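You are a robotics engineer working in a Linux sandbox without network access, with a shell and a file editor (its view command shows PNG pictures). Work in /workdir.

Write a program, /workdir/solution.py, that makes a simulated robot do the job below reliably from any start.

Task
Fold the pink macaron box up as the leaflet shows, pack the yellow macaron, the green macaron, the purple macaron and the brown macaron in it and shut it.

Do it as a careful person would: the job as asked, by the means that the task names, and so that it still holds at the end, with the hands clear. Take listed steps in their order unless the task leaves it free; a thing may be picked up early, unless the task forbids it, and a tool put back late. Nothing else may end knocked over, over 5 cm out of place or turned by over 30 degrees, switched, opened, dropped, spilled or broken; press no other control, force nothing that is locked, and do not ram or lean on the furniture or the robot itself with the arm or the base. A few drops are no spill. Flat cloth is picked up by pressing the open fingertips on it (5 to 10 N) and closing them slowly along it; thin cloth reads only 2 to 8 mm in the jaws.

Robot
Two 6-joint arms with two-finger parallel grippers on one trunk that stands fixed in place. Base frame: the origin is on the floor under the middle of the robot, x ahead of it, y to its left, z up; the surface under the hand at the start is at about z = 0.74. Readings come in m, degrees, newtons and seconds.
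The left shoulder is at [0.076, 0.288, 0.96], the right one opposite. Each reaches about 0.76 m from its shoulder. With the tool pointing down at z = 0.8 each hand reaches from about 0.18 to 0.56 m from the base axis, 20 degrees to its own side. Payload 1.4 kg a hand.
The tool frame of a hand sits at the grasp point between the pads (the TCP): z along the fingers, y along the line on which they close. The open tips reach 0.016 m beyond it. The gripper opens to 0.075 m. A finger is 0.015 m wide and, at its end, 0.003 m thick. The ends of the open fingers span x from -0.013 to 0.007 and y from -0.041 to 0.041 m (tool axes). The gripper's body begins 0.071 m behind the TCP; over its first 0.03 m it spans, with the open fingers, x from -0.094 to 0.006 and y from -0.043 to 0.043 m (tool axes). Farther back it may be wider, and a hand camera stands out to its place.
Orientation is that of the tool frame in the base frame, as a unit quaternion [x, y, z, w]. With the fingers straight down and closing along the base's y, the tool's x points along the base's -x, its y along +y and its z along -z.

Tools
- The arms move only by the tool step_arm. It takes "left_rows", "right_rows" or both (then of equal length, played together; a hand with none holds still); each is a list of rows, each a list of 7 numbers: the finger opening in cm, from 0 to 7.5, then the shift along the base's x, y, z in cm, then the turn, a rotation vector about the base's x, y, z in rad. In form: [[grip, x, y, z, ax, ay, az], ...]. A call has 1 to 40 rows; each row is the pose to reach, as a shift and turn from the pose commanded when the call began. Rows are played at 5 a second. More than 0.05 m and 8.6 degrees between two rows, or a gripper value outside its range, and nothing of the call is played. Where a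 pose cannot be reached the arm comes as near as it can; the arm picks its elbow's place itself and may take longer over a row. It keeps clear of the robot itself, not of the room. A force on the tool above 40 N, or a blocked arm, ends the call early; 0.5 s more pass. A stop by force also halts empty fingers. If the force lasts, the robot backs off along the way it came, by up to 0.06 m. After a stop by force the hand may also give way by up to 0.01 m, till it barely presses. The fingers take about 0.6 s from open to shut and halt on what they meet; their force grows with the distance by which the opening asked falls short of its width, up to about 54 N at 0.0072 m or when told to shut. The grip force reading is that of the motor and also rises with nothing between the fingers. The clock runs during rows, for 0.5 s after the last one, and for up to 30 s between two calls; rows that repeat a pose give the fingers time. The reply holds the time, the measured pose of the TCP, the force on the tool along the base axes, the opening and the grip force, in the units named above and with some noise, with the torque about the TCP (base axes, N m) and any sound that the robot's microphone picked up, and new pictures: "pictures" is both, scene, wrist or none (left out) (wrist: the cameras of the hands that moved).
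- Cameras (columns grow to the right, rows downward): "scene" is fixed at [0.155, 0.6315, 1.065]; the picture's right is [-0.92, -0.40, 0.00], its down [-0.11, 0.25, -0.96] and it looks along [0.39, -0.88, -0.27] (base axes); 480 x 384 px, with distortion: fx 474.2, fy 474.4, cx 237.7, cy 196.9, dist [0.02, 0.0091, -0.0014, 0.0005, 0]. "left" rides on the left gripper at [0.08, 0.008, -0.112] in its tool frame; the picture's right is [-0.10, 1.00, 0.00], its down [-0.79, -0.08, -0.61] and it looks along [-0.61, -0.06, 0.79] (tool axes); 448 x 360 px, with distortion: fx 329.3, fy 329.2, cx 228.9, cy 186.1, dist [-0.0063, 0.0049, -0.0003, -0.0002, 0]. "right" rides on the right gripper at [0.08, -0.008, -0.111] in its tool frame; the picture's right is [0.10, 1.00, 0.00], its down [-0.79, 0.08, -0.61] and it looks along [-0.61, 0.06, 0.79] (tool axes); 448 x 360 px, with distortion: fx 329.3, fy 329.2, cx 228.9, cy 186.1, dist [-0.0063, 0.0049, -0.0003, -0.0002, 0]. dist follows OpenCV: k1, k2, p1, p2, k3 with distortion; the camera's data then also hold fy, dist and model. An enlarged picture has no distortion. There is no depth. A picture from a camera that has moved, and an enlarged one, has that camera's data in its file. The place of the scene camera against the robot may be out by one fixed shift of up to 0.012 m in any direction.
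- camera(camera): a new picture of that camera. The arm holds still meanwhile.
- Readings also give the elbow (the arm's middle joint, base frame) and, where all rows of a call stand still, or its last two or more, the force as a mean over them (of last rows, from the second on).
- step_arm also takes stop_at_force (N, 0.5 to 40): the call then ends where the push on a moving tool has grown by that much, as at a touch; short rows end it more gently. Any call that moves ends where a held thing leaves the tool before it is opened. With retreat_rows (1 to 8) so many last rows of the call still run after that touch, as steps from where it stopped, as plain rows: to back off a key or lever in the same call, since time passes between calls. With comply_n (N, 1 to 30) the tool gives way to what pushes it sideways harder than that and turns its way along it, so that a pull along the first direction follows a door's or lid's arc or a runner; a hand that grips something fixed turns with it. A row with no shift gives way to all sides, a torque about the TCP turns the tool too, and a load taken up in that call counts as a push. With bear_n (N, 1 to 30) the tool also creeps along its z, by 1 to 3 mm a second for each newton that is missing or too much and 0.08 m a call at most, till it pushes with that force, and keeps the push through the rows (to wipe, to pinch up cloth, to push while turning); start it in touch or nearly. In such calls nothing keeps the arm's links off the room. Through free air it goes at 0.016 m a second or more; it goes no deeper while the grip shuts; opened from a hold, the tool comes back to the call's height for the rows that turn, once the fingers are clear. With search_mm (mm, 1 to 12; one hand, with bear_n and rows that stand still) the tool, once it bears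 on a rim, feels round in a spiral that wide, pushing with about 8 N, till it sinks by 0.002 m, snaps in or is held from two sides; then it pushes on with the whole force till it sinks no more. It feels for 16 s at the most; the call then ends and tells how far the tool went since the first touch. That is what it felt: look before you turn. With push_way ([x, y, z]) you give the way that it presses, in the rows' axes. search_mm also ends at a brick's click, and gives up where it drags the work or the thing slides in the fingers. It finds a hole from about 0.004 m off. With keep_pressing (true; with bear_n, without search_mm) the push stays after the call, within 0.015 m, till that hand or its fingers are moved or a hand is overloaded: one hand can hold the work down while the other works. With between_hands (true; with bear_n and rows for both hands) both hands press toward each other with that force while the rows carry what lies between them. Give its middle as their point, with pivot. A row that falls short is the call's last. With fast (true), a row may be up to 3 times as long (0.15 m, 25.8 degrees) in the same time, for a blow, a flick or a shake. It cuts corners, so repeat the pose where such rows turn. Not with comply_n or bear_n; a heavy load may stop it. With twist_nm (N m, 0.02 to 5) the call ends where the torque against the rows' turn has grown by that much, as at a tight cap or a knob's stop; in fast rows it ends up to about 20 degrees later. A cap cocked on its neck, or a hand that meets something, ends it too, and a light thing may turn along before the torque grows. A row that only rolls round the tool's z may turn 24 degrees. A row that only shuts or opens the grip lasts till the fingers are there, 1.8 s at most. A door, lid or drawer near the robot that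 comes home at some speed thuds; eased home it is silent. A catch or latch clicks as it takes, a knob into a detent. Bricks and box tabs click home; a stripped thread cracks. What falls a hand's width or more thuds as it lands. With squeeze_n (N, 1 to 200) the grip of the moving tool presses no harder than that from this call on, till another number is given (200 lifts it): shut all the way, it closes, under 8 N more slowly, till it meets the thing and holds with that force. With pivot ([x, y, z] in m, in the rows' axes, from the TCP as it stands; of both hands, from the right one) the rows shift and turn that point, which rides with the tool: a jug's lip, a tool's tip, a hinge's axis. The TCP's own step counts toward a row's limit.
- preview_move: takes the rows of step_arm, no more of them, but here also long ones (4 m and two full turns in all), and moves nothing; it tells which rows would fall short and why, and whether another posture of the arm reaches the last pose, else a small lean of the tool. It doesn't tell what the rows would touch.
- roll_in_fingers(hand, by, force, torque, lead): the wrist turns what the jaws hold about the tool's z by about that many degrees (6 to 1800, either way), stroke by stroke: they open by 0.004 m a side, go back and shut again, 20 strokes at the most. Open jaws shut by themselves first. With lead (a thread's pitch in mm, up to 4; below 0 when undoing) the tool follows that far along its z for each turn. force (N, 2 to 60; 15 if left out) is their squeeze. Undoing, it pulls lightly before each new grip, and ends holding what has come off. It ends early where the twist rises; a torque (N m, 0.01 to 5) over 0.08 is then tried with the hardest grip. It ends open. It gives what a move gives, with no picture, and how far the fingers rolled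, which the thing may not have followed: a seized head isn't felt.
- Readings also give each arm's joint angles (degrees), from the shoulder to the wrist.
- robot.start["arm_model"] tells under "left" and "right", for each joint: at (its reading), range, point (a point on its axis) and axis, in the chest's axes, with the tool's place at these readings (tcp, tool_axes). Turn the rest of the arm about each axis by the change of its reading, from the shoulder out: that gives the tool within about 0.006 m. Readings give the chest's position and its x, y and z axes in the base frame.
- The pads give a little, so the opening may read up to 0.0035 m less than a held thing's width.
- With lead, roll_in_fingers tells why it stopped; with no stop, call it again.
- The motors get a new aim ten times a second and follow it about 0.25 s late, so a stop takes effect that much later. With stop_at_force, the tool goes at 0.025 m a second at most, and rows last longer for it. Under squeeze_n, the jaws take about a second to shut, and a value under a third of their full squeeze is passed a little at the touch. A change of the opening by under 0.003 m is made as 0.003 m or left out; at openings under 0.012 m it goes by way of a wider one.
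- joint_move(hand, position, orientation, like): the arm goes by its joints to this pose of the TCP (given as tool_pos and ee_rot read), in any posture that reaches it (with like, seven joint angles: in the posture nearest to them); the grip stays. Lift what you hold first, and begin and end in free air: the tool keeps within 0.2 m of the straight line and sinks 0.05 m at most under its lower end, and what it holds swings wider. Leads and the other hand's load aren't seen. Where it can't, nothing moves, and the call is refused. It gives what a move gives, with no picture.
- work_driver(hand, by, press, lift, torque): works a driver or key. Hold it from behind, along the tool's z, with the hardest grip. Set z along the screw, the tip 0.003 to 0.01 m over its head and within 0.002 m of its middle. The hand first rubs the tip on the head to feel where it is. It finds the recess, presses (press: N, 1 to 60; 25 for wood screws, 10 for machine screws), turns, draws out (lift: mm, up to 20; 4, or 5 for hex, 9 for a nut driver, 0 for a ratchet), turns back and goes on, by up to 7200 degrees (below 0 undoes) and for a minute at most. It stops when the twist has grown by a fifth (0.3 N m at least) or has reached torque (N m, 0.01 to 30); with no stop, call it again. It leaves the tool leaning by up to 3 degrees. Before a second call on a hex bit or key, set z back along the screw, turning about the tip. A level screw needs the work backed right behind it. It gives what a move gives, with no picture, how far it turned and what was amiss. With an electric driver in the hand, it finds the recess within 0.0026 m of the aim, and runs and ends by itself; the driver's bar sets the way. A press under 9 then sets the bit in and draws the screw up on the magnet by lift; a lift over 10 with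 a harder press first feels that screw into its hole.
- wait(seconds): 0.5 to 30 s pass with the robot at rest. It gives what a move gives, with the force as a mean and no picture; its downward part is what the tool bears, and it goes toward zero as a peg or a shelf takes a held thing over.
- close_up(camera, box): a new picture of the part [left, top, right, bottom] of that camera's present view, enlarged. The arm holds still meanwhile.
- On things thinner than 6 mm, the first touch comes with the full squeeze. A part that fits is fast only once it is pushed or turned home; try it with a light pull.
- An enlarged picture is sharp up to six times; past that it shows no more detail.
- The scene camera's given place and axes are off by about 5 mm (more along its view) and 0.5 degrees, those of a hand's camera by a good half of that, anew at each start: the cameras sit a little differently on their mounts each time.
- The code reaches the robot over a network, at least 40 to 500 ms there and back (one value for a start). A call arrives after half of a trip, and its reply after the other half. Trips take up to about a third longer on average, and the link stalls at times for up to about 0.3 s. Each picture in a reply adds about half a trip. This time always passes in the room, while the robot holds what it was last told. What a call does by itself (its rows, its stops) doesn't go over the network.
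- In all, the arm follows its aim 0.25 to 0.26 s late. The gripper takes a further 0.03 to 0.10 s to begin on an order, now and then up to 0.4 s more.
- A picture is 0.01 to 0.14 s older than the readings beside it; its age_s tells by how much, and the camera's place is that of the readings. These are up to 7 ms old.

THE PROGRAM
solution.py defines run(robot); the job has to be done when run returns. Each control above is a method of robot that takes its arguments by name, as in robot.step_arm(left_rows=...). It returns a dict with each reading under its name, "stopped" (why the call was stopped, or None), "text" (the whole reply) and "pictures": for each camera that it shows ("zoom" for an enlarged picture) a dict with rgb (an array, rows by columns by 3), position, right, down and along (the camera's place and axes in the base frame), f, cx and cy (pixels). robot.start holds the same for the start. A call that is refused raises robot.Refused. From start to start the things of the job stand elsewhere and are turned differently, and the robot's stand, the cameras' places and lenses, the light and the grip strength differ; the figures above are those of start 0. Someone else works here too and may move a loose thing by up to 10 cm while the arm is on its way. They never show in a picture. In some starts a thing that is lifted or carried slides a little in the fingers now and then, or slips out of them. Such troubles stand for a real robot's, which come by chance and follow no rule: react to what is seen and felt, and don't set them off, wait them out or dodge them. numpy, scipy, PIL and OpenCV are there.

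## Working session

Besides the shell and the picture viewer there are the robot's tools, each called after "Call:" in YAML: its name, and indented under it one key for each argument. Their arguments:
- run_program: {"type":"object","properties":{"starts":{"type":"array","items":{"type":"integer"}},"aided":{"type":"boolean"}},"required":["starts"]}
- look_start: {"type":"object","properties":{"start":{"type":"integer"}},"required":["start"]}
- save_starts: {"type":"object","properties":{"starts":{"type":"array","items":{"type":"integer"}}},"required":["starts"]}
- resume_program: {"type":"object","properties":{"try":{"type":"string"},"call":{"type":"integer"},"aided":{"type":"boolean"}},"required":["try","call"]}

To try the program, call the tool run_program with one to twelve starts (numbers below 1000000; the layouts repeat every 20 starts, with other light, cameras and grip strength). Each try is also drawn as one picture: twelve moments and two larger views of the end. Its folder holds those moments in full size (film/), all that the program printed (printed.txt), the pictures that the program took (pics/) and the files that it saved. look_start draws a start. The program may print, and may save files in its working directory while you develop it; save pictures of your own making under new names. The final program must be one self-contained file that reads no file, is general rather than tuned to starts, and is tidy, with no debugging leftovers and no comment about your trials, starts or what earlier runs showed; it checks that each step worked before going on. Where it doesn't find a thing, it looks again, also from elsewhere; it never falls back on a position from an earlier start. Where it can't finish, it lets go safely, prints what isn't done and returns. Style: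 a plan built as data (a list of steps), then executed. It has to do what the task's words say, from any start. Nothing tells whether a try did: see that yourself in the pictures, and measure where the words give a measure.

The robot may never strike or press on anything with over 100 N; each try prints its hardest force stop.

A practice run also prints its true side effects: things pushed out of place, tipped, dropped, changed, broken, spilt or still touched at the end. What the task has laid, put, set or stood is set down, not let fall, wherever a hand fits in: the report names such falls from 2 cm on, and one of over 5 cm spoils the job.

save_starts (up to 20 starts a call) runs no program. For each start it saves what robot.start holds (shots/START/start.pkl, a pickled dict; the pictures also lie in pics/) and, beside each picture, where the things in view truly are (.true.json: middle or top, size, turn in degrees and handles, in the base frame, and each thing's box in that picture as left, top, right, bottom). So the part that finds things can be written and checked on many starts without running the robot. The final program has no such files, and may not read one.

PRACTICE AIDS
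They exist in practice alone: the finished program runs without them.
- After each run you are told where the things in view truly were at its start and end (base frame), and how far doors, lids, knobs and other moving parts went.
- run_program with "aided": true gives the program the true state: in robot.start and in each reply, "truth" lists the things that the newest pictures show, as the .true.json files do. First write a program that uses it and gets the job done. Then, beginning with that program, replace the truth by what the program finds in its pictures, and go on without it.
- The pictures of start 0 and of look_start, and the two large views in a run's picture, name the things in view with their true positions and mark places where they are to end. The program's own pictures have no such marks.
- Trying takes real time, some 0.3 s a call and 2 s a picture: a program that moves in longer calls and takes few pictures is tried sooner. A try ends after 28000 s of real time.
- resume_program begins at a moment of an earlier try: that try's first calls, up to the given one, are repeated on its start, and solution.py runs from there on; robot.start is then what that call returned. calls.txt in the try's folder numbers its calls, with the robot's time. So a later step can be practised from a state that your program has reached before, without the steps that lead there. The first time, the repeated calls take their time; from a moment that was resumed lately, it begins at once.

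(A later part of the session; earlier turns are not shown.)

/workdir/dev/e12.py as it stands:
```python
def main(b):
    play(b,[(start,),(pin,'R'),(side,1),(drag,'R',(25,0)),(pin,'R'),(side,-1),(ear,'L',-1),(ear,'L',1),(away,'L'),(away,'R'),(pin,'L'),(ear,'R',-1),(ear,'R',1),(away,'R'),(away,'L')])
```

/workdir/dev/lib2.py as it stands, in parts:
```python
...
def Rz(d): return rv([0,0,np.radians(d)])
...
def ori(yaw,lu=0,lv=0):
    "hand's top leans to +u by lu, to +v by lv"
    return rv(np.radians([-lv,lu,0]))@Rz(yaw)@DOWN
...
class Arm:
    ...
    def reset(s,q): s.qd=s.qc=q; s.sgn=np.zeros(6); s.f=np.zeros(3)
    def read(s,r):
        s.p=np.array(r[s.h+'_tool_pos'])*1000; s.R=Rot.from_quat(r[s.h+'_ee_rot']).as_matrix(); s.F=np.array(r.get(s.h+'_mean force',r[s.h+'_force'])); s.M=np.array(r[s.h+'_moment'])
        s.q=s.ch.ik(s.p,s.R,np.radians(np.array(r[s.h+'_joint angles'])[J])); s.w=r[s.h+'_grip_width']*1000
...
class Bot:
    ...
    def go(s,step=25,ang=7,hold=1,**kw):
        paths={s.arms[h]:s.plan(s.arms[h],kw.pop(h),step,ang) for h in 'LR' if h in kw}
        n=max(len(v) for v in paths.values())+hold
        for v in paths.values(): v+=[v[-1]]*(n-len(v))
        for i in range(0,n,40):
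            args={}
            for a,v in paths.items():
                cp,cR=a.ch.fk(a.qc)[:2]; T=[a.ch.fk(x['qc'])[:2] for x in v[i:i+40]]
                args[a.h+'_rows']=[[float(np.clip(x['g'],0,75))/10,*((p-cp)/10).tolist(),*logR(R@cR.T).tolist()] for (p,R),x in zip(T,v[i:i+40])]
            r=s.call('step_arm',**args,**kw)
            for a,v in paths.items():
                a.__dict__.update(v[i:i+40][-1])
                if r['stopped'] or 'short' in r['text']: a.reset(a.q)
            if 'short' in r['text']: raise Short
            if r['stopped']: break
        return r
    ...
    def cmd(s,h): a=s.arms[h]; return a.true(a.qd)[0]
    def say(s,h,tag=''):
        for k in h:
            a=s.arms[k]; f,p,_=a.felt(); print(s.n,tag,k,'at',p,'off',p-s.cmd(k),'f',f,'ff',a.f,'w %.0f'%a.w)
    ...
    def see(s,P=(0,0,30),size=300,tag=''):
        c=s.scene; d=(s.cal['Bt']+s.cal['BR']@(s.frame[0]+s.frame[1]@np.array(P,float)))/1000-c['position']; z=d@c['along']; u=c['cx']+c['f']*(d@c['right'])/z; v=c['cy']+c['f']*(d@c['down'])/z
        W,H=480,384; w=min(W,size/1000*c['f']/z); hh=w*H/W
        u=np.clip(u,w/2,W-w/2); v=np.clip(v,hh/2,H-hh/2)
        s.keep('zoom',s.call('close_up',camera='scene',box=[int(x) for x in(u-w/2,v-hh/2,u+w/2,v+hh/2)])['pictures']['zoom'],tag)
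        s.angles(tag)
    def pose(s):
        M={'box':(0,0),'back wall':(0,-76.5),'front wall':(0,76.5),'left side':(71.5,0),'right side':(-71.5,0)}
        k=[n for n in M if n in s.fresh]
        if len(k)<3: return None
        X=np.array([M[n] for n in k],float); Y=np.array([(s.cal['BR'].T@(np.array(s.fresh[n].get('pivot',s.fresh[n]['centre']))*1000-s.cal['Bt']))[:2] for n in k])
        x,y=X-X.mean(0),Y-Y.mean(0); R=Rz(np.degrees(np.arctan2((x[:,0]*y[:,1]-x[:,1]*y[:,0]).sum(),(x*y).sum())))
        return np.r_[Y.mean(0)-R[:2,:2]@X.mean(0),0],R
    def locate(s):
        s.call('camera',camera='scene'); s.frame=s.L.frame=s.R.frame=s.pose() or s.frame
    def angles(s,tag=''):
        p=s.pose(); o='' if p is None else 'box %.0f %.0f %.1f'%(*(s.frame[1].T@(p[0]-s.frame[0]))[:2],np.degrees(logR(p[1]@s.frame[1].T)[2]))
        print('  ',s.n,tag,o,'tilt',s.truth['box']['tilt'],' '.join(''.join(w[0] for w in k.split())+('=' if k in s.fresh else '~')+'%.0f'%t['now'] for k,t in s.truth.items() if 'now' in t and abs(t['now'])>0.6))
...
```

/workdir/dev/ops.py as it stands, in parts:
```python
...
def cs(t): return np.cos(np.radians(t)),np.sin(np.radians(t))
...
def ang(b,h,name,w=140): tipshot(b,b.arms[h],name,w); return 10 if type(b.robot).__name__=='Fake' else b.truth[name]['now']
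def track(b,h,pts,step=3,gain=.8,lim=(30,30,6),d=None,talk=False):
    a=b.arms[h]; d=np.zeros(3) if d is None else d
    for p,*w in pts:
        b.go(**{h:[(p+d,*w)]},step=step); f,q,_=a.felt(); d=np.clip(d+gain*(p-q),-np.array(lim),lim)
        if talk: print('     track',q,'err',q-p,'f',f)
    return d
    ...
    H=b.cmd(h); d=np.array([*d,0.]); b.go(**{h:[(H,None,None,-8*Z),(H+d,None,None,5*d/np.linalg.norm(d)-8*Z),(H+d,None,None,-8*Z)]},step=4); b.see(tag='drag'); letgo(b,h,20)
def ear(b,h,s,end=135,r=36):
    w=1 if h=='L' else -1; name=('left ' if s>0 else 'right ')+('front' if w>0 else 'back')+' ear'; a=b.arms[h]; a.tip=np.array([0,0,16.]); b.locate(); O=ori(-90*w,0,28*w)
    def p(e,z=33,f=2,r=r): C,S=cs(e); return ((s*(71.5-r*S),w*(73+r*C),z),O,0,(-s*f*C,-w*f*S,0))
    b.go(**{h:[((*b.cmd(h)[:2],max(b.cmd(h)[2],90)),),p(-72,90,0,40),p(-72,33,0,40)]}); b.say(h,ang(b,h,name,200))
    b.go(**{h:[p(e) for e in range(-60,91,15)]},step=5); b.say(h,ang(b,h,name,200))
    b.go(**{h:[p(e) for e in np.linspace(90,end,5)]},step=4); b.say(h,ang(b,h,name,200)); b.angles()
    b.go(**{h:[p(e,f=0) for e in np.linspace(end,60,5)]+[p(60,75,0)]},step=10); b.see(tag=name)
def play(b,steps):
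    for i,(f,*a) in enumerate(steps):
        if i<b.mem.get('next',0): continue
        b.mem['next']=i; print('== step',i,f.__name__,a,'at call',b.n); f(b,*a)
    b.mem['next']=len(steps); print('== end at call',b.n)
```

Call:
run_program:
  starts: [2]
  aided: true

```text
start 2: the program ran to its end; ended at 260 s after 150 calls; force stops 0; side effects: none; picture: runs/027_start2/film.png
truly, at the start (base frame, m): pink macaron box middle [0.332, -0.008, 0.741], turned -173.0 degrees; macaron middle [0.535, 0.101, 0.757], turned 91.0 degrees; pink macaron box inside top [0.332, -0.009, 0.743], turned -173.0 degrees; macaron middle [0.537, 0.021, 0.757], turned 131.0 degrees; macaron middle [0.538, -0.059, 0.757], turned 171.0 degrees; macaron middle [0.54, -0.139, 0.757], turned -149.0 degrees; pink macaron box back wall middle [0.343, -0.108, 0.741], turned to -0.0 degrees (shut 90.0, open 0.0); pink macaron box right back ear middle [0.249, -0.118, 0.741], turned to 0.0 degrees (shut 90.0, open 0.0); pink macaron box lid middle [0.355, -0.203, 0.741], turned to 0.0 degrees (shut 90.0, open 0.0); pink macaron box right lid wing middle [0.27, -0.216, 0.741], turned to 0.0 degrees (shut 90.0, open 0.0); pink macaron box right side middle [0.237, -0.019, 0.741], turned to -0.0 degrees (shut 90.0, open 0.0); pink macaron box left back ear middle [0.438, -0.096, 0.741], turned to 0.0 degrees (shut 90.0, open 0.0); pink macaron box left lid wing middle [0.44, -0.196, 0.741], turned to 0.0 degrees (shut 90.0, open 0.0); pink macaron box right front ear middle [0.225, 0.083, 0.741], turned to -0.0 degrees (shut 90.0, open 0.0); pink macaron box left side middle [0.427, 0.003, 0.741], turned to -0.0 degrees (shut 90.0, open 0.0); pink macaron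 box front wall middle [0.32, 0.092, 0.741], turned to -0.0 degrees (shut 90.0, open 0.0)
truly, at the end (base frame, m): pink macaron box middle [0.359, 0.003, 0.741], turned -172.0 degrees; macaron middle [0.535, 0.101, 0.757], turned 91.0 degrees; pink macaron box inside top [0.359, 0.001, 0.743], turned -172.0 degrees; macaron middle [0.537, 0.021, 0.757], turned 131.0 degrees; macaron middle [0.538, -0.059, 0.757], turned 171.0 degrees; macaron middle [0.54, -0.139, 0.757], turned -149.0 degrees; pink macaron box right front ear middle [0.275, 0.094, 0.766], turned to 3.1 degrees (shut 90.0, open 0.0); pink macaron box left back ear middle [0.444, -0.086, 0.765], turned to 2.0 degrees (shut 90.0, open 0.0); pink macaron box left front ear middle [0.415, 0.114, 0.766], turned to 2.0 degrees (shut 90.0, open 0.0); pink macaron box right back ear middle [0.304, -0.107, 0.765], turned to 4.1 degrees (shut 90.0, open 0.0); pink macaron box wall top middle [0.34, 0.129, 0.742], turned to -0.6 degrees (shut 90.0, open 0.0); pink macaron box inner wall middle [0.337, 0.156, 0.743], turned to 0.7 degrees (shut 90.0, open 0.0); pink macaron box front wall middle [0.344, 0.102, 0.742], turned to 0.9 degrees (shut 90.0, open 0.0); pink macaron box back wall middle [0.373, -0.097, 0.742], turned to 0.0 degrees (shut 90.0, open 0.0); pink macaron box lid middle [0.387, -0.192, 0.742], turned to -0.0 degrees (shut 90.0, open 0.0); pink macaron box left lid wing middle [0.472, -0.183, 0.742], turned to 0.1 degrees (shut 90.0, open 0.0)
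truly, parts that move: pink macaron box back wall turns from 90 (shut) to 0 (open) degrees: -0 at the start, -3.1 to 1.2 on the way, 0 at the end; pink macaron box right back ear turns from 90 (shut) to 0 (open) degrees: 0 at the start, -74.1 to 16.6 on the way, 4.1 at the end; pink macaron box lid turns from 90 (shut) to 0 (open) degrees: 0 at the start, -0.1 to 2.2 on the way, -0 at the end; pink macaron box right lid wing turns from 90 (shut) to 0 (open) degrees: 0 at the start, 0 to 0.2 on the way, 0.2 at the end; pink macaron box right side turns from 90 (shut) to 0 (open) degrees: -0 at the start, -0 to 159.7 on the way, 89.4 at the end; pink macaron box left back ear turns from 90 (shut) to 0 (open) degrees: 0 at the start, -42 to 14.4 on the way, 2 at the end; pink macaron box left lid wing turns from 90 (shut) to 0 (open) degrees: 0 at the start, 0 to 0.1 on the way, 0.1 at the end; pink macaron box right front ear turns from 90 (shut) to 0 (open) degrees: -0 at the start, -74.1 to 20.7 on the way, 3.1 at the end
 30.1  17.4] off [  7.8 -15.7   6.5] f [  0.2   0.8 -13.4] ff [ 2.5  0.  -7.6] w 75
   96 right side box 6 4 -2.5 tilt 0 rbe=-36 rs=89 lbe=-19 rfe=-36 ls=86 lfe=-18
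== step 6 ear ['L', -1] at call 96
99 -36.2 L at [-112.8   86.3   32.3] off [-3.3  0.9 -0.7] f [0.4 1.3 0.1] ff [0. 0. 0.] w 0
101 20.5 L at [-74.4 108.4  26.7] off [-38.9  35.4  -6.3] f [  8.2 -13.  -15.2] ff [ 0. -2.  0.] w 0
103 20.6 L at [-78.9  93.7  22.6] off [-32.8  46.1 -10.4] f [  3.2 -10.8  -3.8] ff [-1.4 -1.4  0. ] w 0
   103  box 0 0 0.0 tilt 0 rbe=-36 rs=96 lbe=-19 rfe=21 ls=86 lfe=-18
   105 right front ear box 3 2 -1.5 tilt 0 rbe=-36 rs=89 lbe=-19 rfe=4 ls=86 lfe=-18 iw=1
== step 7 ear ['L', 1] at call 105
108 -18.5 L at [107.8  86.   32.5] off [-1.7  0.6 -0.5] f [-0.4  0.1 -2. ] ff [0. 0. 0.] w 0
110 19.1 L at [62.5 88.8 33.3] off [27.  15.8  0.3] f [-1.  -9.1 -4.2] ff [-0. -2.  0.] w 0
112 18.1 L at [69.8 58.  34.9] off [23.7 10.4  2. ] f [-0.4 -7.4 -4.4] ff [ 1.4 -1.4  0. ] w 0
   112  box -0 -0 -0.2 tilt 0 rbe=-36 rs=89 lbe=-18 rfe=4 ls=100 fw=-2 lfe=18 wt=1 iw=1
   114 left front ear box -6 6 4.7 tilt 0 rbe=-36 rs=89 lbe=-18 rfe=4 ls=86 lfe=2 iw=1
== step 8 away ['L'] at call 114
== step 9 away ['R'] at call 116
== step 10 pin ['L'] at call 118
touch L [8.2 6.8 6.7 6.3] [0.5 1.  1.1 2.1] cmd 5.4
127 hold L at [-18.3  17.8   5.9] off [-6.2 -2.2 -0.4] f [  0.9  -2.1 -21.7] ff [  0.   0. -26.] w 0
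== step 11 ear ['R', -1] at call 128
131 -36.0 R at [-109.4  -87.3   31.7] off [ 0.1 -1.9 -1.3] f [-0.2 -1.3  1.6] ff [0. 0. 0.] w 0
133 16.6 R at [ -69.4 -101.7   27.9] off [-33.9 -28.6  -5.1] f [ 8.8 10.6 -7.9] ff [0. 2. 0.] w 0
135 16.1 R at [-69.  -64.   27.5] off [-23.  -16.4  -5.5] f [-0.   3.   1.7] ff [-1.4  1.4  0. ] w 0
   135  box 0 -0 -0.2 tilt 1 bw=-2 rbe=16 l~2 rs=104 lbe~-18 rfe=3 ls=86 fw=1 lfe=2 iw=1
   137 right back ear box 5 -1 2.5 tilt 0 rbe=4 l~2 rs=90 lbe~-18 rfe=3 ls=86 fw=1 lfe=2 iw=1
== step 12 ear ['R', 1] at call 137
140 -18.5 R at [108.8 -83.4  32.5] off [-0.8  2.  -0.5] f [ 0.7 -1.5 -0.5] ff [0. 0. 0.] w 0
142 14.4 R at [ 63.2 -82.   36.8] off [27.7 -8.9  3.8] f [-3.7  5.1 -2.9] ff [-0.  2.  0.] w 0
144 13.9 R at [ 65.  -56.8  34.7] off [19.  -9.3  1.7] f [ 2.4  5.6 -2.5] ff [1.4 1.4 0. ] w 0
   144  box -0 0 -0.2 tilt 0 bw=-2 rbe~4 l~2 rs=90 lbe=14 rfe=3 ls=104 fw=1 lfe=2 iw=1
   146 left back ear box -2 -1 -1.0 tilt 0 rbe=4 l~2 rs=89 lbe=2 rfe=3 ls=87 fw=1 lfe=2 iw=1
== step 13 away ['R'] at call 146
== step 14 away ['L'] at call 148
== end at call 150
```

```bash
cd /workdir/dev; ./pr 48
```

```text
== step 0 start [] at call 0
== step 1 pin ['R'] at call 2
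12 hold R at [-16.5 -18.5   4.6] off [-4.5  1.5  0.5] f [  0.6   4.3 -28.9] ff [  0.   0. -26.] w 0
== step 2 side [1] at call 13
28 seated L at [121.   34.5   1.7] off [ 2.6 -0.5  1.5] f [-3.  -0.8 -7.9] ff [-3.  0.  0.] w 75
31 23.5 L at [119.9  39.1  21.3] off [ 9.2  4.1 -6. ] f [-14.2   0.2   2. ] ff [-13.4   0.   -4.8] w 75
31 23.5 R at [-17.1 -15.7   5.5] off [-5.1  4.5  1.5] f [  6.2   4.3 -29.1] ff [  7.2   0.  -29. ] w 0
pry left side 23.5 6.2
36 43.9 L at [107.4  39.4  29.8] off [10.7  4.3 -0.6] f [-7.3 -2.   3.5] ff [-6.4  0.   1. ] w 75
     track [94.9 34.8 40.6] err [12.1 -0.2  1.9] f [-9.   1.9  2. ]
     track [70.6 34.7 40. ] err [ 0.9 -0.3 -0.4] f [-8.5  1.4  1.5]
     track [51.9 34.4 36.5] err [-4.9 -0.6 -1.1] f [-6.8  1.9  2.7]
     track [45.5 34.1 32.2] err [-1.7 -0.9  0.6] f [-5.5  1.4 -1.2]
     track [44.  33.6 26.4] err [ 2.3 -1.4  0.4] f [-3.6 -0.9 -7.7]
     track [42.4 32.7 22.9] err [ 4.1 -2.3  1.9] f [ -2.5  -2.2 -13.6]
     track [42.6 32.9 19.9] err [ 6.3 -2.1  3.1] f [ -2.8  -3.8 -17.7]
     track [43.3 32.2 19.8] err [ 7.5 -2.8  4.2] f [ -5.2  -0.9 -11.9]
45 150.3 L at [43.3 32.2 19.8] off [22.7 -9.1  9.2] f [ -5.2  -0.9 -11.9] ff [-2.5  0.  -7.6] w 75
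   47 left side box -1 3 0.4 tilt 0 lbe=-19 ls=86 lfe=-19
== step 3 drag ['R', (25, 0)] at call 47
   49 drag box 22 4 -0.8 tilt 0 lbe=-19 ls=86 lfe=-19
== step 4 pin ['R'] at call 50
60 hold R at [-15.7 -18.2   5.8] off [-3.7  1.8  1.3] f [  0.    4.8 -26.7] ff [  0.   0. -26.] w 0
== step 5 side [-1] at call 61
77 seated L at [-119.7   33.3    2.9] off [-1.1 -1.8  1.7] f [  1.7  -2.4 -13. ] ff [3. 0. 0.] w 75
80 27.5 L at [-112.6   42.1   25.5] off [-1.8  7.1 -2.9] f [10.7  0.2  0.8] ff [13.4  0.  -4.8] w 75
80 27.5 R at [-13.1 -15.1   4.1] off [-1.1  4.9 -0.4] f [ -3.6   2.6 -27.3] ff [ -7.2   0.  -29. ] w 0
pry right side 27.5 8.4
85 44.5 L at [-103.    35.9   31.5] off [-6.2  0.9 -0. ] f [ 7.8 -2.4  0.2] ff [6.4 0.  1. ] w 75
     track [-84.3  34.8  41. ] err [-1.5 -0.2  1.2] f [ 5.  -1.6  1. ]
     track [-71.4  34.9  40.5] err [-1.7 -0.1 -1. ] f [ 6.8 -2.8 -4.1]
     track [-58.9  34.7  38.4] err [-2.1 -0.3 -0.2] f [ 7.1 -3.  -3.8]
     track [-44.2  33.4  32.6] err [ 3.  -1.6 -0.1] f [ 4.1 -1.6 -4.5]
     track [-40.7  31.8  29. ] err [ 0.9 -3.2  2. ] f [ 4.8 -1.  -9.9]
     track [-37.1  30.9  24.7] err [ 1.2 -4.1  2.7] f [  3.2  -2.1 -17.7]
     track [-33.1  31.   20.5] err [ 3.2 -4.   2.6] f [  1.3  -2.4 -17.7]
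     track [-30.5  30.1  17.4] err [ 5.3 -4.9  0.7] f [  0.2   0.8 -13.4]
94 159.7 L at [-30.5  30.1  17.4] off [  7.8 -15.7   6.5] f [  0.2   0.8 -13.4] ff [ 2.5  0.  -7.6] w 75
   96 right side box 6 4 -2.5 tilt 0 rbe=-36 rs=89 lbe=-19 rfe=-36 ls=86 lfe=-18
== step 6 ear ['L', -1] at call 96
99 -36.2 L at [-112.8   86.3   32.3] off [-3.3  0.9 -0.7] f [0.4 1.3 0.1] ff [0. 0. 0.] w 0
101 20.5 L at [-74.4 108.4  26.7] off [-38.9  35.4  -6.3] f [  8.2 -13.  -15.2] ff [ 0. -2.  0.] w 0
103 20.6 L at [-78.9  93.7  22.6] off [-32.8  46.1 -10.4] f [  3.2 -10.8  -3.8] ff [-1.4 -1.4  0. ] w 0
   103  box 0 0 0.0 tilt 0 rbe=-36 rs=96 lbe=-19 rfe=21 ls=86 lfe=-18
   105 right front ear box 3 2 -1.5 tilt 0 rbe=-36 rs=89 lbe=-19 rfe=4 ls=86 lfe=-18 iw=1
== step 7 ear ['L', 1] at call 105
108 -18.5 L at [107.8  86.   32.5] off [-1.7  0.6 -0.5] f [-0.4  0.1 -2. ] ff [0. 0. 0.] w 0
110 19.1 L at [62.5 88.8 33.3] off [27.  15.8  0.3] f [-1.  -9.1 -4.2] ff [-0. -2.  0.] w 0
```

```bash
cd /workdir/dev
python3 - <<'E'
s=open('ops.py').read()
a=s.index('def ear('); e=s.index('def play(')
s=s[:a]+'''def ear(b,h,s,end=140):
    w=1 if h=='L' else -1; name=('left ' if s>0 else 'right ')+('front' if w>0 else 'back')+' ear'; a=b.arms[h]; b.locate()
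    def p(e,z=None,f=2):
        I=lambda x,y:np.interp(e,x,y); C,S=cs(e); d=np.array([-s*S,w*C,0]); m=np.array([s*C,w*S,0]); r=I([45,80,120],[50,44,38])
        O=Rz(s*w*I([-10,50,80,120],[0,60,60,0]))@ori(-90*w,s*I([80,120],[8,0]),28*w)
        return (np.array([s*71.5,w*73,z or I([40,75],[12,33])])+r*d+2*m,O,I([-30,30],[60,30]),-f*m)
    def fin(q): return (q[0]-q[1]@[0,s*w*q[2]/2,0],*q[1:])
    a.tip=np.array([0,0,16.]); P=lambda *x,**k:fin(p(*x,**k))
    b.go(**{h:[((*b.cmd(h)[:2],max(b.cmd(h)[2],90)),),P(-55,90,0),P(-55,f=0)]}); b.say(h,ang(b,h,name,200))
    b.go(**{h:[P(e) for e in range(-45,1,15)]},step=5); b.say(h,ang(b,h,name,200)); d=None
    for e in(20,40,60,80,100,120,end,end):
        d=track(b,h,[P(e)],step=5,d=d,lim=(15,15,3)); b.say(h,(e,ang(b,h,name,200)))
    b.angles(); b.go(**{h:[P(e,f=0) for e in(end,120,100)]+[P(100,75,0)]},step=10); b.see(tag=name)
'''+s[e:]
open('ops.py','w').write(s)
E
RES="027 96" ./mk ops.py e12.py
```

```text
calls 213
LIMIT left [  28.1   30.2  116.6   39.9   59.6 -118.2]
LIMIT right [  26.8   36.5  109.3   47.9   62.4 -123.3]
LIMIT right [  28.6   39.4  100.4   58.1   63.6 -132.5]
LIMIT right [  30.3   39.9   96.9   60.2   63.2 -130.6]
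LIMIT right [  30.5   39.1   98.3   57.2   62.6 -123.8]
step 6 ear ['L', -1] at call 96 {'lim': (-1, 10)}
step 11 ear ['R', -1] at call 163 {'lim': (-15, 10)}
```

Call:
resume_program:
  try: "027_start2"
  call: 96
  aided: true

```text
start 2: the program ran to its end; ended at 247 s after 69 calls; force stops 0; side effects: mac box is still touched; mac box right back ear is still touched; picture: runs/028_start2/film.png
truly, at the start (base frame, m): pink macaron box middle [0.332, -0.008, 0.741], turned -173.0 degrees; macaron middle [0.535, 0.101, 0.757], turned 91.0 degrees; pink macaron box inside top [0.332, -0.009, 0.743], turned -173.0 degrees; macaron middle [0.537, 0.021, 0.757], turned 131.0 degrees; macaron middle [0.538, -0.059, 0.757], turned 171.0 degrees; macaron middle [0.54, -0.139, 0.757], turned -149.0 degrees; pink macaron box back wall middle [0.343, -0.108, 0.741], turned to -0.0 degrees (shut 90.0, open 0.0); pink macaron box right back ear middle [0.249, -0.118, 0.741], turned to 0.0 degrees (shut 90.0, open 0.0); pink macaron box lid middle [0.355, -0.203, 0.741], turned to 0.0 degrees (shut 90.0, open 0.0); pink macaron box right lid wing middle [0.27, -0.216, 0.741], turned to 0.0 degrees (shut 90.0, open 0.0); pink macaron box right side middle [0.237, -0.019, 0.741], turned to -0.0 degrees (shut 90.0, open 0.0); pink macaron box left back ear middle [0.438, -0.096, 0.741], turned to 0.0 degrees (shut 90.0, open 0.0); pink macaron box left lid wing middle [0.44, -0.196, 0.741], turned to 0.0 degrees (shut 90.0, open 0.0); pink macaron box right front ear middle [0.225, 0.083, 0.741], turned to -0.0 degrees (shut 90.0, open 0.0); pink macaron box left side middle [0.427, 0.003, 0.741], turned to -0.0 degrees (shut 90.0, open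 0.0); pink macaron box front wall middle [0.32, 0.092, 0.741], turned to -0.0 degrees (shut 90.0, open 0.0)
truly, at the end (base frame, m): pink macaron box middle [0.359, 0.001, 0.741], turned -177.0 degrees; macaron middle [0.535, 0.101, 0.757], turned 91.0 degrees; pink macaron box inside top [0.359, -0.001, 0.743], turned -177.0 degrees; macaron middle [0.537, 0.021, 0.757], turned 131.0 degrees; macaron middle [0.538, -0.059, 0.757], turned 171.0 degrees; macaron middle [0.54, -0.139, 0.757], turned -149.0 degrees; pink macaron box right back ear middle [0.308, -0.096, 0.767], turned to 40.6 degrees (shut 90.0, open 0.0); pink macaron box back wall middle [0.365, -0.1, 0.741], turned to 0.1 degrees (shut 90.0, open 0.0); pink macaron box right front ear middle [0.309, 0.076, 0.769], turned to 80.6 degrees (shut 90.0, open 0.0); pink macaron box right side middle [0.285, -0.003, 0.765], turned to 83.7 degrees (shut 90.0, open 0.0); pink macaron box front wall middle [0.353, 0.102, 0.742], turned to 0.0 degrees (shut 90.0, open 0.0); pink macaron box left front ear middle [0.403, 0.082, 0.772], turned to 79.7 degrees (shut 90.0, open 0.0); pink macaron box lid middle [0.371, -0.195, 0.742], turned to -0.1 degrees (shut 90.0, open 0.0); pink macaron box left side middle [0.436, 0.006, 0.765], turned to 75.9 degrees (shut 90.0, open 0.0); pink macaron box wall top middle [0.351, 0.129, 0.742], turned to -0.0 degrees (shut 90.0, open 0.0); pink macaron box right lid wing middle [0.286, -0.203, 0.742], turned to 0.0 degrees (shut 90.0, open 0.0)
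truly, parts that move: pink macaron box back wall turns from 90 (shut) to 0 (open) degrees: -0 at the start, -0 to 0.2 on the way, 0.1 at the end; pink macaron box right back ear turns from 90 (shut) to 0 (open) degrees: 0 at the start, -74.1 to 40.6 on the way, 40.6 at the end; pink macaron box lid turns from 90 (shut) to 0 (open) degrees: 0 at the start, -0.1 to 0 on the way, -0.1 at the end; pink macaron box right lid wing turns from 90 (shut) to 0 (open) degrees: 0 at the start, 0 to 0 on the way, 0 at the end; pink macaron box right side turns from 90 (shut) to 0 (open) degrees: -0 at the start, -0 to 159.7 on the way, 83.7 at the end; pink macaron box left back ear turns from 90 (shut) to 0 (open) degrees: 0 at the start, -42 to 0.1 on the way, -18.5 at the end; pink macaron box left lid wing turns from 90 (shut) to 0 (open) degrees: 0 at the start, 0 to 0 on the way, 0 at the end; pink macaron box right front ear turns from 90 (shut) to 0 (open) degrees: -0 at the start, -74.1 to 144.8 on the way, 80.6 at the end
3  32.7] off [-7.4 -2.3 -0.5] f [ 2.7 -2.6 -2.4] ff [-1.5 -1.3  0. ] w 29
   117  box 0 0 -0.2 tilt 0 rbe=-36 rs=83 lbe=-18 rfe=144 ls=86 lfe=-18
   119 right front ear box 0 1 -0.2 tilt 0 rbe=-36 rs=82 lbe=-18 rfe=81 ls=86 lfe=-18
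== step 7 ear ['L', 1] at call 119
122 -18.5 L at [ 81.9 101.5  15.9] off [-2.   0.4 -0.1] f [ 0.6 -0.2 -1.3] ff [0. 0. 0.] w 60
124 9.8 L at [ 44.6 119.8  13.5] off [-6.8 -0.1 -1.5] f [-4.   1.2  3.8] ff [-2.  0.  0.] w 45
126 (20, 27.4) L at [ 34.6 112.2  12. ] off [-6.4 -0.3 -2.3] f [-4.4  0.7  4.4] ff [-1.9 -0.7  0. ] w 35
128 (40, 41.8) L at [ 30.8 100.8  14.2] off [-5.3 -0.9 -1.6] f [-4.9  1.6  4.5] ff [-1.5 -1.3  0. ] w 30
130 (60, 62.3) L at [25.2 82.8 27.8] off [-3.6 -3.8  0.1] f [-3.3  2.1  3.2] ff [-1.  -1.7  0. ] w 30
132 (80, 82.2) L at [22.8 70.5 35. ] off [-1.8 -2.7 -0.3] f [-0.4 -1.4  3.7] ff [-0.3 -2.   0. ] w 30
134 (100, 107.5) L at [18.7 59.8 34.8] off [-1.3 -3.5  0.5] f [ 3.3 -1.6 -2. ] ff [ 0.3 -2.   0. ] w 30
136 (120, 129.0) L at [24.7 55.6 33.9] off [ 0.6 -3.5  1.3] f [ 4.3 -3.3 -3.6] ff [ 1.  -1.7  0. ] w 30
138 (140, 143.6) L at [31.  46.6 32.3] off [ 0.6 -2.   0.4] f [ 4.  -3.1 -0.7] ff [ 1.5 -1.3  0. ] w 29
140 (140, 143.9) L at [30.1 44.5 33.3] off [ 0.1 -2.9  0.8] f [ 4.2 -3.2 -1.4] ff [ 1.5 -1.3  0. ] w 29
   140  box 0 0 0.2 tilt 0 rbe=-36 rs=82 lbe=-18 rfe=81 ls=76 lfe=144
   142 left front ear box 0 0 0.2 tilt 0 rbe=-36 rs=82 lbe=-18 rfe=81 ls=76 lfe=80
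== step 8 away ['L'] at call 142
== step 9 away ['R'] at call 144
== step 10 pin ['L'] at call 146
touch L [7.7 6.8 6.7 6.3] [0.5 1.1 1.3 2.1] cmd 5.4
155 hold L at [-22.4  16.3   6.4] off [-10.3  -3.7   0.1] f [  2.3  -2.  -23.8] ff [  0.   0. -26.] w 0
== step 11 ear ['R', -1] at call 156
159 -35.9 R at [ -86.6 -103.5   16.3] off [-2.7 -2.4  0.3] f [-1.2 -0.7 -0.4] ff [0. 0. 0.] w 60
161 9.6 R at [ -46.3 -118.2   17.1] off [5.1 1.7 2.1] f [ 4.1  0.8 -3.3] ff [2. 0. 0.] w 45
163 (20, 27.9) R at [ -36.5 -111.3   15.5] off [4.5 1.2 1.2] f [ 3.1  1.  -3.6] ff [1.9 0.7 0. ] w 35
LIMIT right [  26.6   36.5  109.2   47.9   62.4 -123.2]
   ! 164 right hand out of reach, approached as far as the arm can: row 3 (row 3: joint 6 at its end (1 is at the shoulder); short by 0.003 m and 6.0 degrees)
SHORT
164  L at [-21.7  18.1   6.3] off [-9.5 -3.6  0. ] f [  1.1  -0.7 -22. ] ff [  0.   0. -26.] w 0
164  R at [ -35.1 -102.7   14.1] off [-2.8 -1.1 -0.5] f [ 4.   1.8 -1.5] ff [0. 0. 0.] w 30
   165  box 0 0 0.0 tilt 0 rbe=41 rs=84 lbe~-18 rfe=81 ls=76 lfe=80
```

```bash
cd /workdir/dev; ./pr 28
```

```text
== step 6 ear ['L', -1] at call 96
99 -36.2 L at [-85.7 101.4  15.8] off [-1.8  0.4 -0.2] f [ 0.1  0.6 -0.4] ff [0. 0. 0.] w 60
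101 9.2 L at [-44.2 116.1  17.1] off [ 7.2 -3.8  2.1] f [ 0.4  0.1 -3.8] ff [2. 0. 0.] w 45
103 (20, 27.9) L at [-37.7 109.8  15.5] off [ 3.3 -2.7  1.1] f [ 4.2 -1.9 -4. ] ff [ 1.9 -0.7  0. ] w 35
105 (40, 43.4) L at [-31.1 101.3  14.5] off [ 2.4 -2.5  1.4] f [ 4.1 -3.  -2.9] ff [ 1.5 -1.3  0. ] w 29
LIMIT left [  28.2   30.8  115.8   40.1   59.6 -118.1]
107 (60, 62.1) L at [-26.4  86.1  24. ] off [-0.4 -2.1 -0.7] f [ 3.5 -2.8 -1. ] ff [ 1.  -1.7  0. ] w 29
109 (80, 85.9) L at [-23.   68.8  35.5] off [-2.2 -3.4  0.3] f [ 4.5 -3.1 -2.3] ff [ 0.3 -2.   0. ] w 29
111 (100, 109.3) L at [-19.   59.8  34. ] off [-3.  -3.9  0.1] f [-3.   1.5  4.2] ff [-0.3 -2.   0. ] w 29
113 (120, 130.0) L at [-23.9  56.8  31.9] off [-4.  -2.6 -1. ] f [-3.1  1.1  4.4] ff [-1.  -1.7  0. ] w 29
115 (140, 144.8) L at [-32.8  46.9  33.7] off [-6.  -1.1 -0. ] f [ 0.  -1.8  0.9] ff [-1.5 -1.3  0. ] w 29
117 (140, 144.2) L at [-32.4  44.3  32.7] off [-7.4 -2.3 -0.5] f [ 2.7 -2.6 -2.4] ff [-1.5 -1.3  0. ] w 29
   117  box 0 0 -0.2 tilt 0 rbe=-36 rs=83 lbe=-18 rfe=144 ls=86 lfe=-18
   119 right front ear box 0 1 -0.2 tilt 0 rbe=-36 rs=82 lbe=-18 rfe=81 ls=86 lfe=-18
== step 7 ear ['L', 1] at call 119
122 -18.5 L at [ 81.9 101.5  15.9] off [-2.   0.4 -0.1] f [ 0.6 -0.2 -1.3] ff [0. 0. 0.] w 60
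124 9.8 L at [ 44.6 119.8  13.5] off [-6.8 -0.1 -1.5] f [-4.   1.2  3.8] ff [-2.  0.  0.] w 45
126 (20, 27.4) L at [ 34.6 112.2  12. ] off [-6.4 -0.3 -2.3] f [-4.4  0.7  4.4] ff [-1.9 -0.7  0. ] w 35
128 (40, 41.8) L at [ 30.8 100.8  14.2] off [-5.3 -0.9 -1.6] f [-4.9  1.6  4.5] ff [-1.5 -1.3  0. ] w 30
130 (60, 62.3) L at [25.2 82.8 27.8] off [-3.6 -3.8  0.1] f [-3.3  2.1  3.2] ff [-1.  -1.7  0. ] w 30
132 (80, 82.2) L at [22.8 70.5 35. ] off [-1.8 -2.7 -0.3] f [-0.4 -1.4  3.7] ff [-0.3 -2.   0. ] w 30
134 (100, 107.5) L at [18.7 59.8 34.8] off [-1.3 -3.5  0.5] f [ 3.3 -1.6 -2. ] ff [ 0.3 -2.   0. ] w 30
136 (120, 129.0) L at [24.7 55.6 33.9] off [ 0.6 -3.5  1.3] f [ 4.3 -3.3 -3.6] ff [ 1.  -1.7  0. ] w 30
138 (140, 143.6) L at [31.  46.6 32.3] off [ 0.6 -2.   0.4] f [ 4.  -3.1 -0.7] ff [ 1.5 -1.3  0. ] w 29
140 (140, 143.9) L at [30.1 44.5 33.3] off [ 0.1 -2.9  0.8] f [ 4.2 -3.2 -1.4] ff [ 1.5 -1.3  0. ] w 29
   140  box 0 0 0.2 tilt 0 rbe=-36 rs=82 lbe=-18 rfe=81 ls=76 lfe=144
   142 left front ear box 0 0 0.2 tilt 0 rbe=-36 rs=82 lbe=-18 rfe=81 ls=76 lfe=80
== step 8 away ['L'] at call 142
```

```bash
cd /workdir/dev; python3 - <<'E'
s=open('ops.py').read()
a=s.index('def ear('); e=s.index('def play(')
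s=s[:a]+'''def ear(b,h,s,end=140):
    w=1 if h=='L' else -1; name=('left ' if s>0 else 'right ')+('front' if w>0 else 'back')+' ear'; a=b.arms[h]; b.locate(); a.tip=np.array([0,0,16.]); c=np.array([s*71.5,w*73,0])
    def P(e,z=None,f=2):
        I=lambda x,y:np.interp(e,x,y); C,S=cs(e); d=np.array([-s*S,w*C,0]); m=np.array([s*C,w*S,0]); g=I([-30,30],[60,30])
        O=Rz(s*w*I([-10,30],[0,38]))@ori(-90*w,s*8,28*w)
        return (c+(z or I([40,70],[12,30]))*Z+50*d+2*m-O@[0,s*w*g/2,0],O,g,-f*m)
    b.go(**{h:[((*b.cmd(h)[:2],max(b.cmd(h)[2],90)),),P(-55,90,0),P(-55,f=0)]})
    b.go(**{h:[P(e) for e in range(-45,76,15)]},step=5); b.say(h,ang(b,h,name,200))
    O=ori(-90*w,0,28*w)
    def Q(ui,uo,v,z=33,f=0): return ((s*(ui+uo)/2,w*v,z),O,uo-ui,(0,-w*f,0))
    b.go(**{h:[P(45,32,0),P(30,70,0),Q(62,92,125,70),Q(62,92,125)]},step=12); b.say(h,ang(b,h,name,200))
    b.go(**{h:[Q(48,84,112,f=1),Q(35,78,95,f=2),Q(33,75,78,f=2)]},step=5); b.say(h,ang(b,h,name,200))
    b.go(**{h:[Q(35,73,62,f=2),Q(41,73,50,f=1),Q(48,73,45,f=0)]},step=4,hold=3); b.say(h,ang(b,h,name,200))
    b.angles(); b.go(**{h:[Q(33,77,52),Q(30,79,80),Q(30,79,85,75)]},step=8); b.see(tag=name)
'''+s[e:]
open('ops.py','w').write(s)
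E
RES="027 96" ./mk ops.py e12.py
```

```text
calls 169
```

Call:
resume_program:
  try: "027_start2"
  call: 96
  aided: true

```text
start 2: the program ran to its end; ended at 260 s after 52 calls; force stops 1, the hardest at 42 N; side effects: mac box is still touched; picture: runs/029_start2/film.png
truly, at the start (base frame, m): pink macaron box middle [0.332, -0.008, 0.741], turned -173.0 degrees; macaron middle [0.535, 0.101, 0.757], turned 91.0 degrees; pink macaron box inside top [0.332, -0.009, 0.743], turned -173.0 degrees; macaron middle [0.537, 0.021, 0.757], turned 131.0 degrees; macaron middle [0.538, -0.059, 0.757], turned 171.0 degrees; macaron middle [0.54, -0.139, 0.757], turned -149.0 degrees; pink macaron box back wall middle [0.343, -0.108, 0.741], turned to -0.0 degrees (shut 90.0, open 0.0); pink macaron box right back ear middle [0.249, -0.118, 0.741], turned to 0.0 degrees (shut 90.0, open 0.0); pink macaron box lid middle [0.355, -0.203, 0.741], turned to 0.0 degrees (shut 90.0, open 0.0); pink macaron box right lid wing middle [0.27, -0.216, 0.741], turned to 0.0 degrees (shut 90.0, open 0.0); pink macaron box right side middle [0.237, -0.019, 0.741], turned to -0.0 degrees (shut 90.0, open 0.0); pink macaron box left back ear middle [0.438, -0.096, 0.741], turned to 0.0 degrees (shut 90.0, open 0.0); pink macaron box left lid wing middle [0.44, -0.196, 0.741], turned to 0.0 degrees (shut 90.0, open 0.0); pink macaron box right front ear middle [0.225, 0.083, 0.741], turned to -0.0 degrees (shut 90.0, open 0.0); pink macaron box left side middle [0.427, 0.003, 0.741], turned to -0.0 degrees (shut 90.0, open 0.0); pink macaron box front wall middle [0.32, 0.092, 0.741], turned to -0.0 degrees (shut 90.0, open 0.0)
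truly, at the end (base frame, m): pink macaron box middle [0.364, 0.001, 0.741], turned 179.0 degrees; macaron middle [0.535, 0.101, 0.757], turned 91.0 degrees; pink macaron box inside top [0.364, -0.001, 0.743], turned 179.0 degrees; macaron middle [0.537, 0.021, 0.757], turned 131.0 degrees; macaron middle [0.538, -0.059, 0.757], turned 171.0 degrees; macaron middle [0.54, -0.139, 0.757], turned -149.0 degrees; pink macaron box right side middle [0.292, 0.002, 0.766], turned to 89.9 degrees (shut 90.0, open 0.0); pink macaron box right front ear middle [0.32, 0.089, 0.766], turned to 62.0 degrees (shut 90.0, open 0.0); pink macaron box front wall middle [0.366, 0.102, 0.741], turned to 0.0 degrees (shut 90.0, open 0.0); pink macaron box left front ear middle [0.415, 0.089, 0.768], turned to 57.6 degrees (shut 90.0, open 0.0); pink macaron box left side middle [0.438, 0.0, 0.765], turned to 83.0 degrees (shut 90.0, open 0.0); pink macaron box wall top middle [0.366, 0.129, 0.742], turned to 0.0 degrees (shut 90.0, open 0.0); pink macaron box left back ear middle [0.445, -0.099, 0.764], turned to -18.5 degrees (shut 90.0, open 0.0); pink macaron box right back ear middle [0.313, -0.087, 0.765], turned to 54.4 degrees (shut 90.0, open 0.0); pink macaron box back wall middle [0.362, -0.1, 0.742], turned to 0.2 degrees (shut 90.0, open 0.0); pink macaron box inner wall middle [0.367, 0.156, 0.742], turned to 0.0 degrees (shut 90.0, open 0.0)
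truly, parts that move: pink macaron box back wall turns from 90 (shut) to 0 (open) degrees: -0 at the start, -0 to 0.3 on the way, 0.2 at the end; pink macaron box right back ear turns from 90 (shut) to 0 (open) degrees: 0 at the start, -36.5 to 99.7 on the way, 54.4 at the end; pink macaron box lid turns from 90 (shut) to 0 (open) degrees: 0 at the start, 0 to 0 on the way, 0 at the end; pink macaron box right lid wing turns from 90 (shut) to 0 (open) degrees: 0 at the start, 0 to 0 on the way, 0 at the end; pink macaron box right side turns from 90 (shut) to 0 (open) degrees: -0 at the start, -0 to 92.2 on the way, 89.9 at the end; pink macaron box left back ear turns from 90 (shut) to 0 (open) degrees: 0 at the start, -18.6 to 0 on the way, -18.5 at the end; pink macaron box left lid wing turns from 90 (shut) to 0 (open) degrees: 0 at the start, 0 to 0 on the way, 0 at the end; pink macaron box right front ear turns from 90 (shut) to 0 (open) degrees: -0 at the start, -36.2 to 95.1 on the way, 62 at the end
[ 3.3 -2.4 -2.2] ff [ 0.5 -1.9  0. ] w 29
102 41.7 L at [-79.4 125.4  32.4] off [-2.3  0.4 -0.6] f [0.1 0.1 0.5] ff [0. 0. 0.] w 29
104 91.9 L at [-56.3  81.9  33.2] off [-2.3  3.9  0.3] f [  2.5  -7.  -10.4] ff [ 0. -2.  0.] w 43
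   ! 105 stopped in row 12 (left hand): the force on the tool passed its limit at 42 N (the readings are from after the stop); the commanded pose is now the measured one
106 95.1 L at [-66.3  95.2  30.6] off [ 2.9 11.6 -0.5] f [ -1.9 -20.8 -34.9] ff [0. 0. 0.] w 25
   106  box 0 0 0.0 tilt 0 rbe=-36 rs=82 lbe=-18 rfe=95 ls=86 lfe=-18
   108 right front ear box 0 0 -0.2 tilt 0 rbe=-36 rs=85 lbe=-18 rfe=62 ls=86 lfe=-18
== step 7 ear ['L', 1] at call 108
112 86.4 L at [ 9.8 74.3 31.9] off [-1.8 -4.9 -0.1] f [-1.7  0.1  2.3] ff [-0.5 -1.9  0. ] w 30
114 43.4 L at [ 74.2 122.1  30.9] off [-2.8 -2.9 -2.1] f [ 0.7  0.5 -1.4] ff [0. 0. 0.] w 30
116 93.5 L at [51.9 83.5 31.1] off [-2.1  5.5 -1.9] f [ 3.6 -7.1 -6.6] ff [ 0. -2.  0.] w 43
118 104.4 L at [68.1 73.8 30.6] off [ 7.7 28.8 -2.4] f [  2.  -13.1 -14. ] ff [0. 0. 0.] w 26
   118  box 1 -3 -6.0 tilt 0 rbe=-36 rs=85 lbe=-18 rfe=62 ls=83 lfe=104
   120 left front ear box 0 -3 -6.2 tilt 0 rbe=-36 rs=85 lbe=-18 rfe=62 ls=83 lfe=58
== step 8 away ['L'] at call 120
== step 9 away ['R'] at call 122
== step 10 pin ['L'] at call 124
touch L [6.8 6.7 6.4] [0.7 1.3 1.9] cmd 6.6
132 hold L at [-22.8  13.2   5.1] off [-10.8  -6.8  -1.4] f [  2.4  -3.  -26.3] ff [  0.   0. -26.] w 0
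== step 11 ear ['R', -1] at call 133
137 50.3 R at [ -2.5 -42.1  48.5] off [ 9.2 37.  16.5] f [ 5.2  3.1 -0.9] ff [0.5 1.9 0. ] w 30
139 50.4 R at [-70.8 -90.1  51.1] off [ 6.2 34.9 18.2] f [ 0.5  1.2 -0.6] ff [0. 0. 0.] w 30
141 71.7 R at [-74.4 -84.8  55.5] off [-20.4  -6.7  22.5] f [  2.   15.  -21.3] ff [0. 2. 0.] w 42
143 99.7 R at [-63.7 -77.8  52.9] off [ -3.2 -32.8  19.9] f [ -4.3  17.8 -27.1] ff [0. 0. 0.] w 25
   143  box 4 -0 1.7 tilt 0 rbe=100 rs=92 lbe~-18 rfe=62 ls=83 lfe=58
   145 right back ear box 4 -0 1.7 tilt 0 rbe=54 rs=90 lbe=-18 rfe=62 ls=83 lfe=58
== step 12 ear ['R', 1] at call 145
   ! 147 right hand out of reach, approached as far as the arm can: row 7 (row 7: joint 4 at its end (1 is at the shoulder); short by 0.022 m and 2.0 degrees)
SHORT
147  L at [-22.8  14.8   4.4] off [-7.1 -6.9 -2. ] f [  0.6  -1.7 -25.3] ff [  0.   0. -26.] w 0
147  R at [ 74.7 -61.7 104.3] off [ 4.4  1.5 -0.1] f [-8.  -2.5  0.7] ff [0. 0. 0.] w 60
   148  box 0 0 0.2 tilt 0 rbe=54 rs=90 lbe=-18 rfe=62 ls=83 lfe=58
```

```bash
cd /workdir/dev; ./pr 14
```

```text
== step 6 ear ['L', -1] at call 96
100 83.0 L at [-12.2  76.4  33. ] off [-0.5 -2.8  1. ] f [ 3.3 -2.4 -2.2] ff [ 0.5 -1.9  0. ] w 29
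102 41.7 L at [-79.4 125.4  32.4] off [-2.3  0.4 -0.6] f [0.1 0.1 0.5] ff [0. 0. 0.] w 29
104 91.9 L at [-56.3  81.9  33.2] off [-2.3  3.9  0.3] f [  2.5  -7.  -10.4] ff [ 0. -2.  0.] w 43
   ! 105 stopped in row 12 (left hand): the force on the tool passed its limit at 42 N (the readings are from after the stop); the commanded pose is now the measured one
106 95.1 L at [-66.3  95.2  30.6] off [ 2.9 11.6 -0.5] f [ -1.9 -20.8 -34.9] ff [0. 0. 0.] w 25
   106  box 0 0 0.0 tilt 0 rbe=-36 rs=82 lbe=-18 rfe=95 ls=86 lfe=-18
   108 right front ear box 0 0 -0.2 tilt 0 rbe=-36 rs=85 lbe=-18 rfe=62 ls=86 lfe=-18
== step 7 ear ['L', 1] at call 108
112 86.4 L at [ 9.8 74.3 31.9] off [-1.8 -4.9 -0.1] f [-1.7  0.1  2.3] ff [-0.5 -1.9  0. ] w 30
114 43.4 L at [ 74.2 122.1  30.9] off [-2.8 -2.9 -2.1] f [ 0.7  0.5 -1.4] ff [0. 0. 0.] w 30
116 93.5 L at [51.9 83.5 31.1] off [-2.1  5.5 -1.9] f [ 3.6 -7.1 -6.6] ff [ 0. -2.  0.] w 43
118 104.4 L at [68.1 73.8 30.6] off [ 7.7 28.8 -2.4] f [  2.  -13.1 -14. ] ff [0. 0. 0.] w 26
   118  box 1 -3 -6.0 tilt 0 rbe=-36 rs=85 lbe=-18 rfe=62 ls=83 lfe=104
```

```bash
cd /workdir/dev
python3 - <<'E'
s=open('ops.py').read()
s=s.replace("[Q(48,84,112,f=1),Q(35,78,95,f=2),Q(33,75,78,f=2)]","[Q(48,88,112,f=1),Q(35,86,95,f=2),Q(33,86,78,f=2)]")
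s=s.replace("[Q(35,73,62,f=2),Q(41,73,50,f=1),Q(48,73,45,f=0)]","[Q(33,83,64,f=2),Q(37,77,53,f=2),Q(47,72,46,f=1)]")
s=s.replace("[Q(33,77,52),Q(30,79,80),Q(30,79,85,75)]","[Q(33,78,50),Q(30,82,60),Q(30,82,75,75)]")
open('ops.py','w').write(s)
s=open('lib2.py').read()
s=s.replace("""                if r['stopped'] or 'short' in r['text']: a.reset(a.q)
""","""                if 'short' in r['text']: a.reset(a.q)
            if r['stopped']: s.L.reset(s.L.q); s.R.reset(s.R.q); raise Short
""")
open('lib2.py','w').write(s)
E
RES="027 96" ./mk ops.py e12.py
```

```text
calls 169
```

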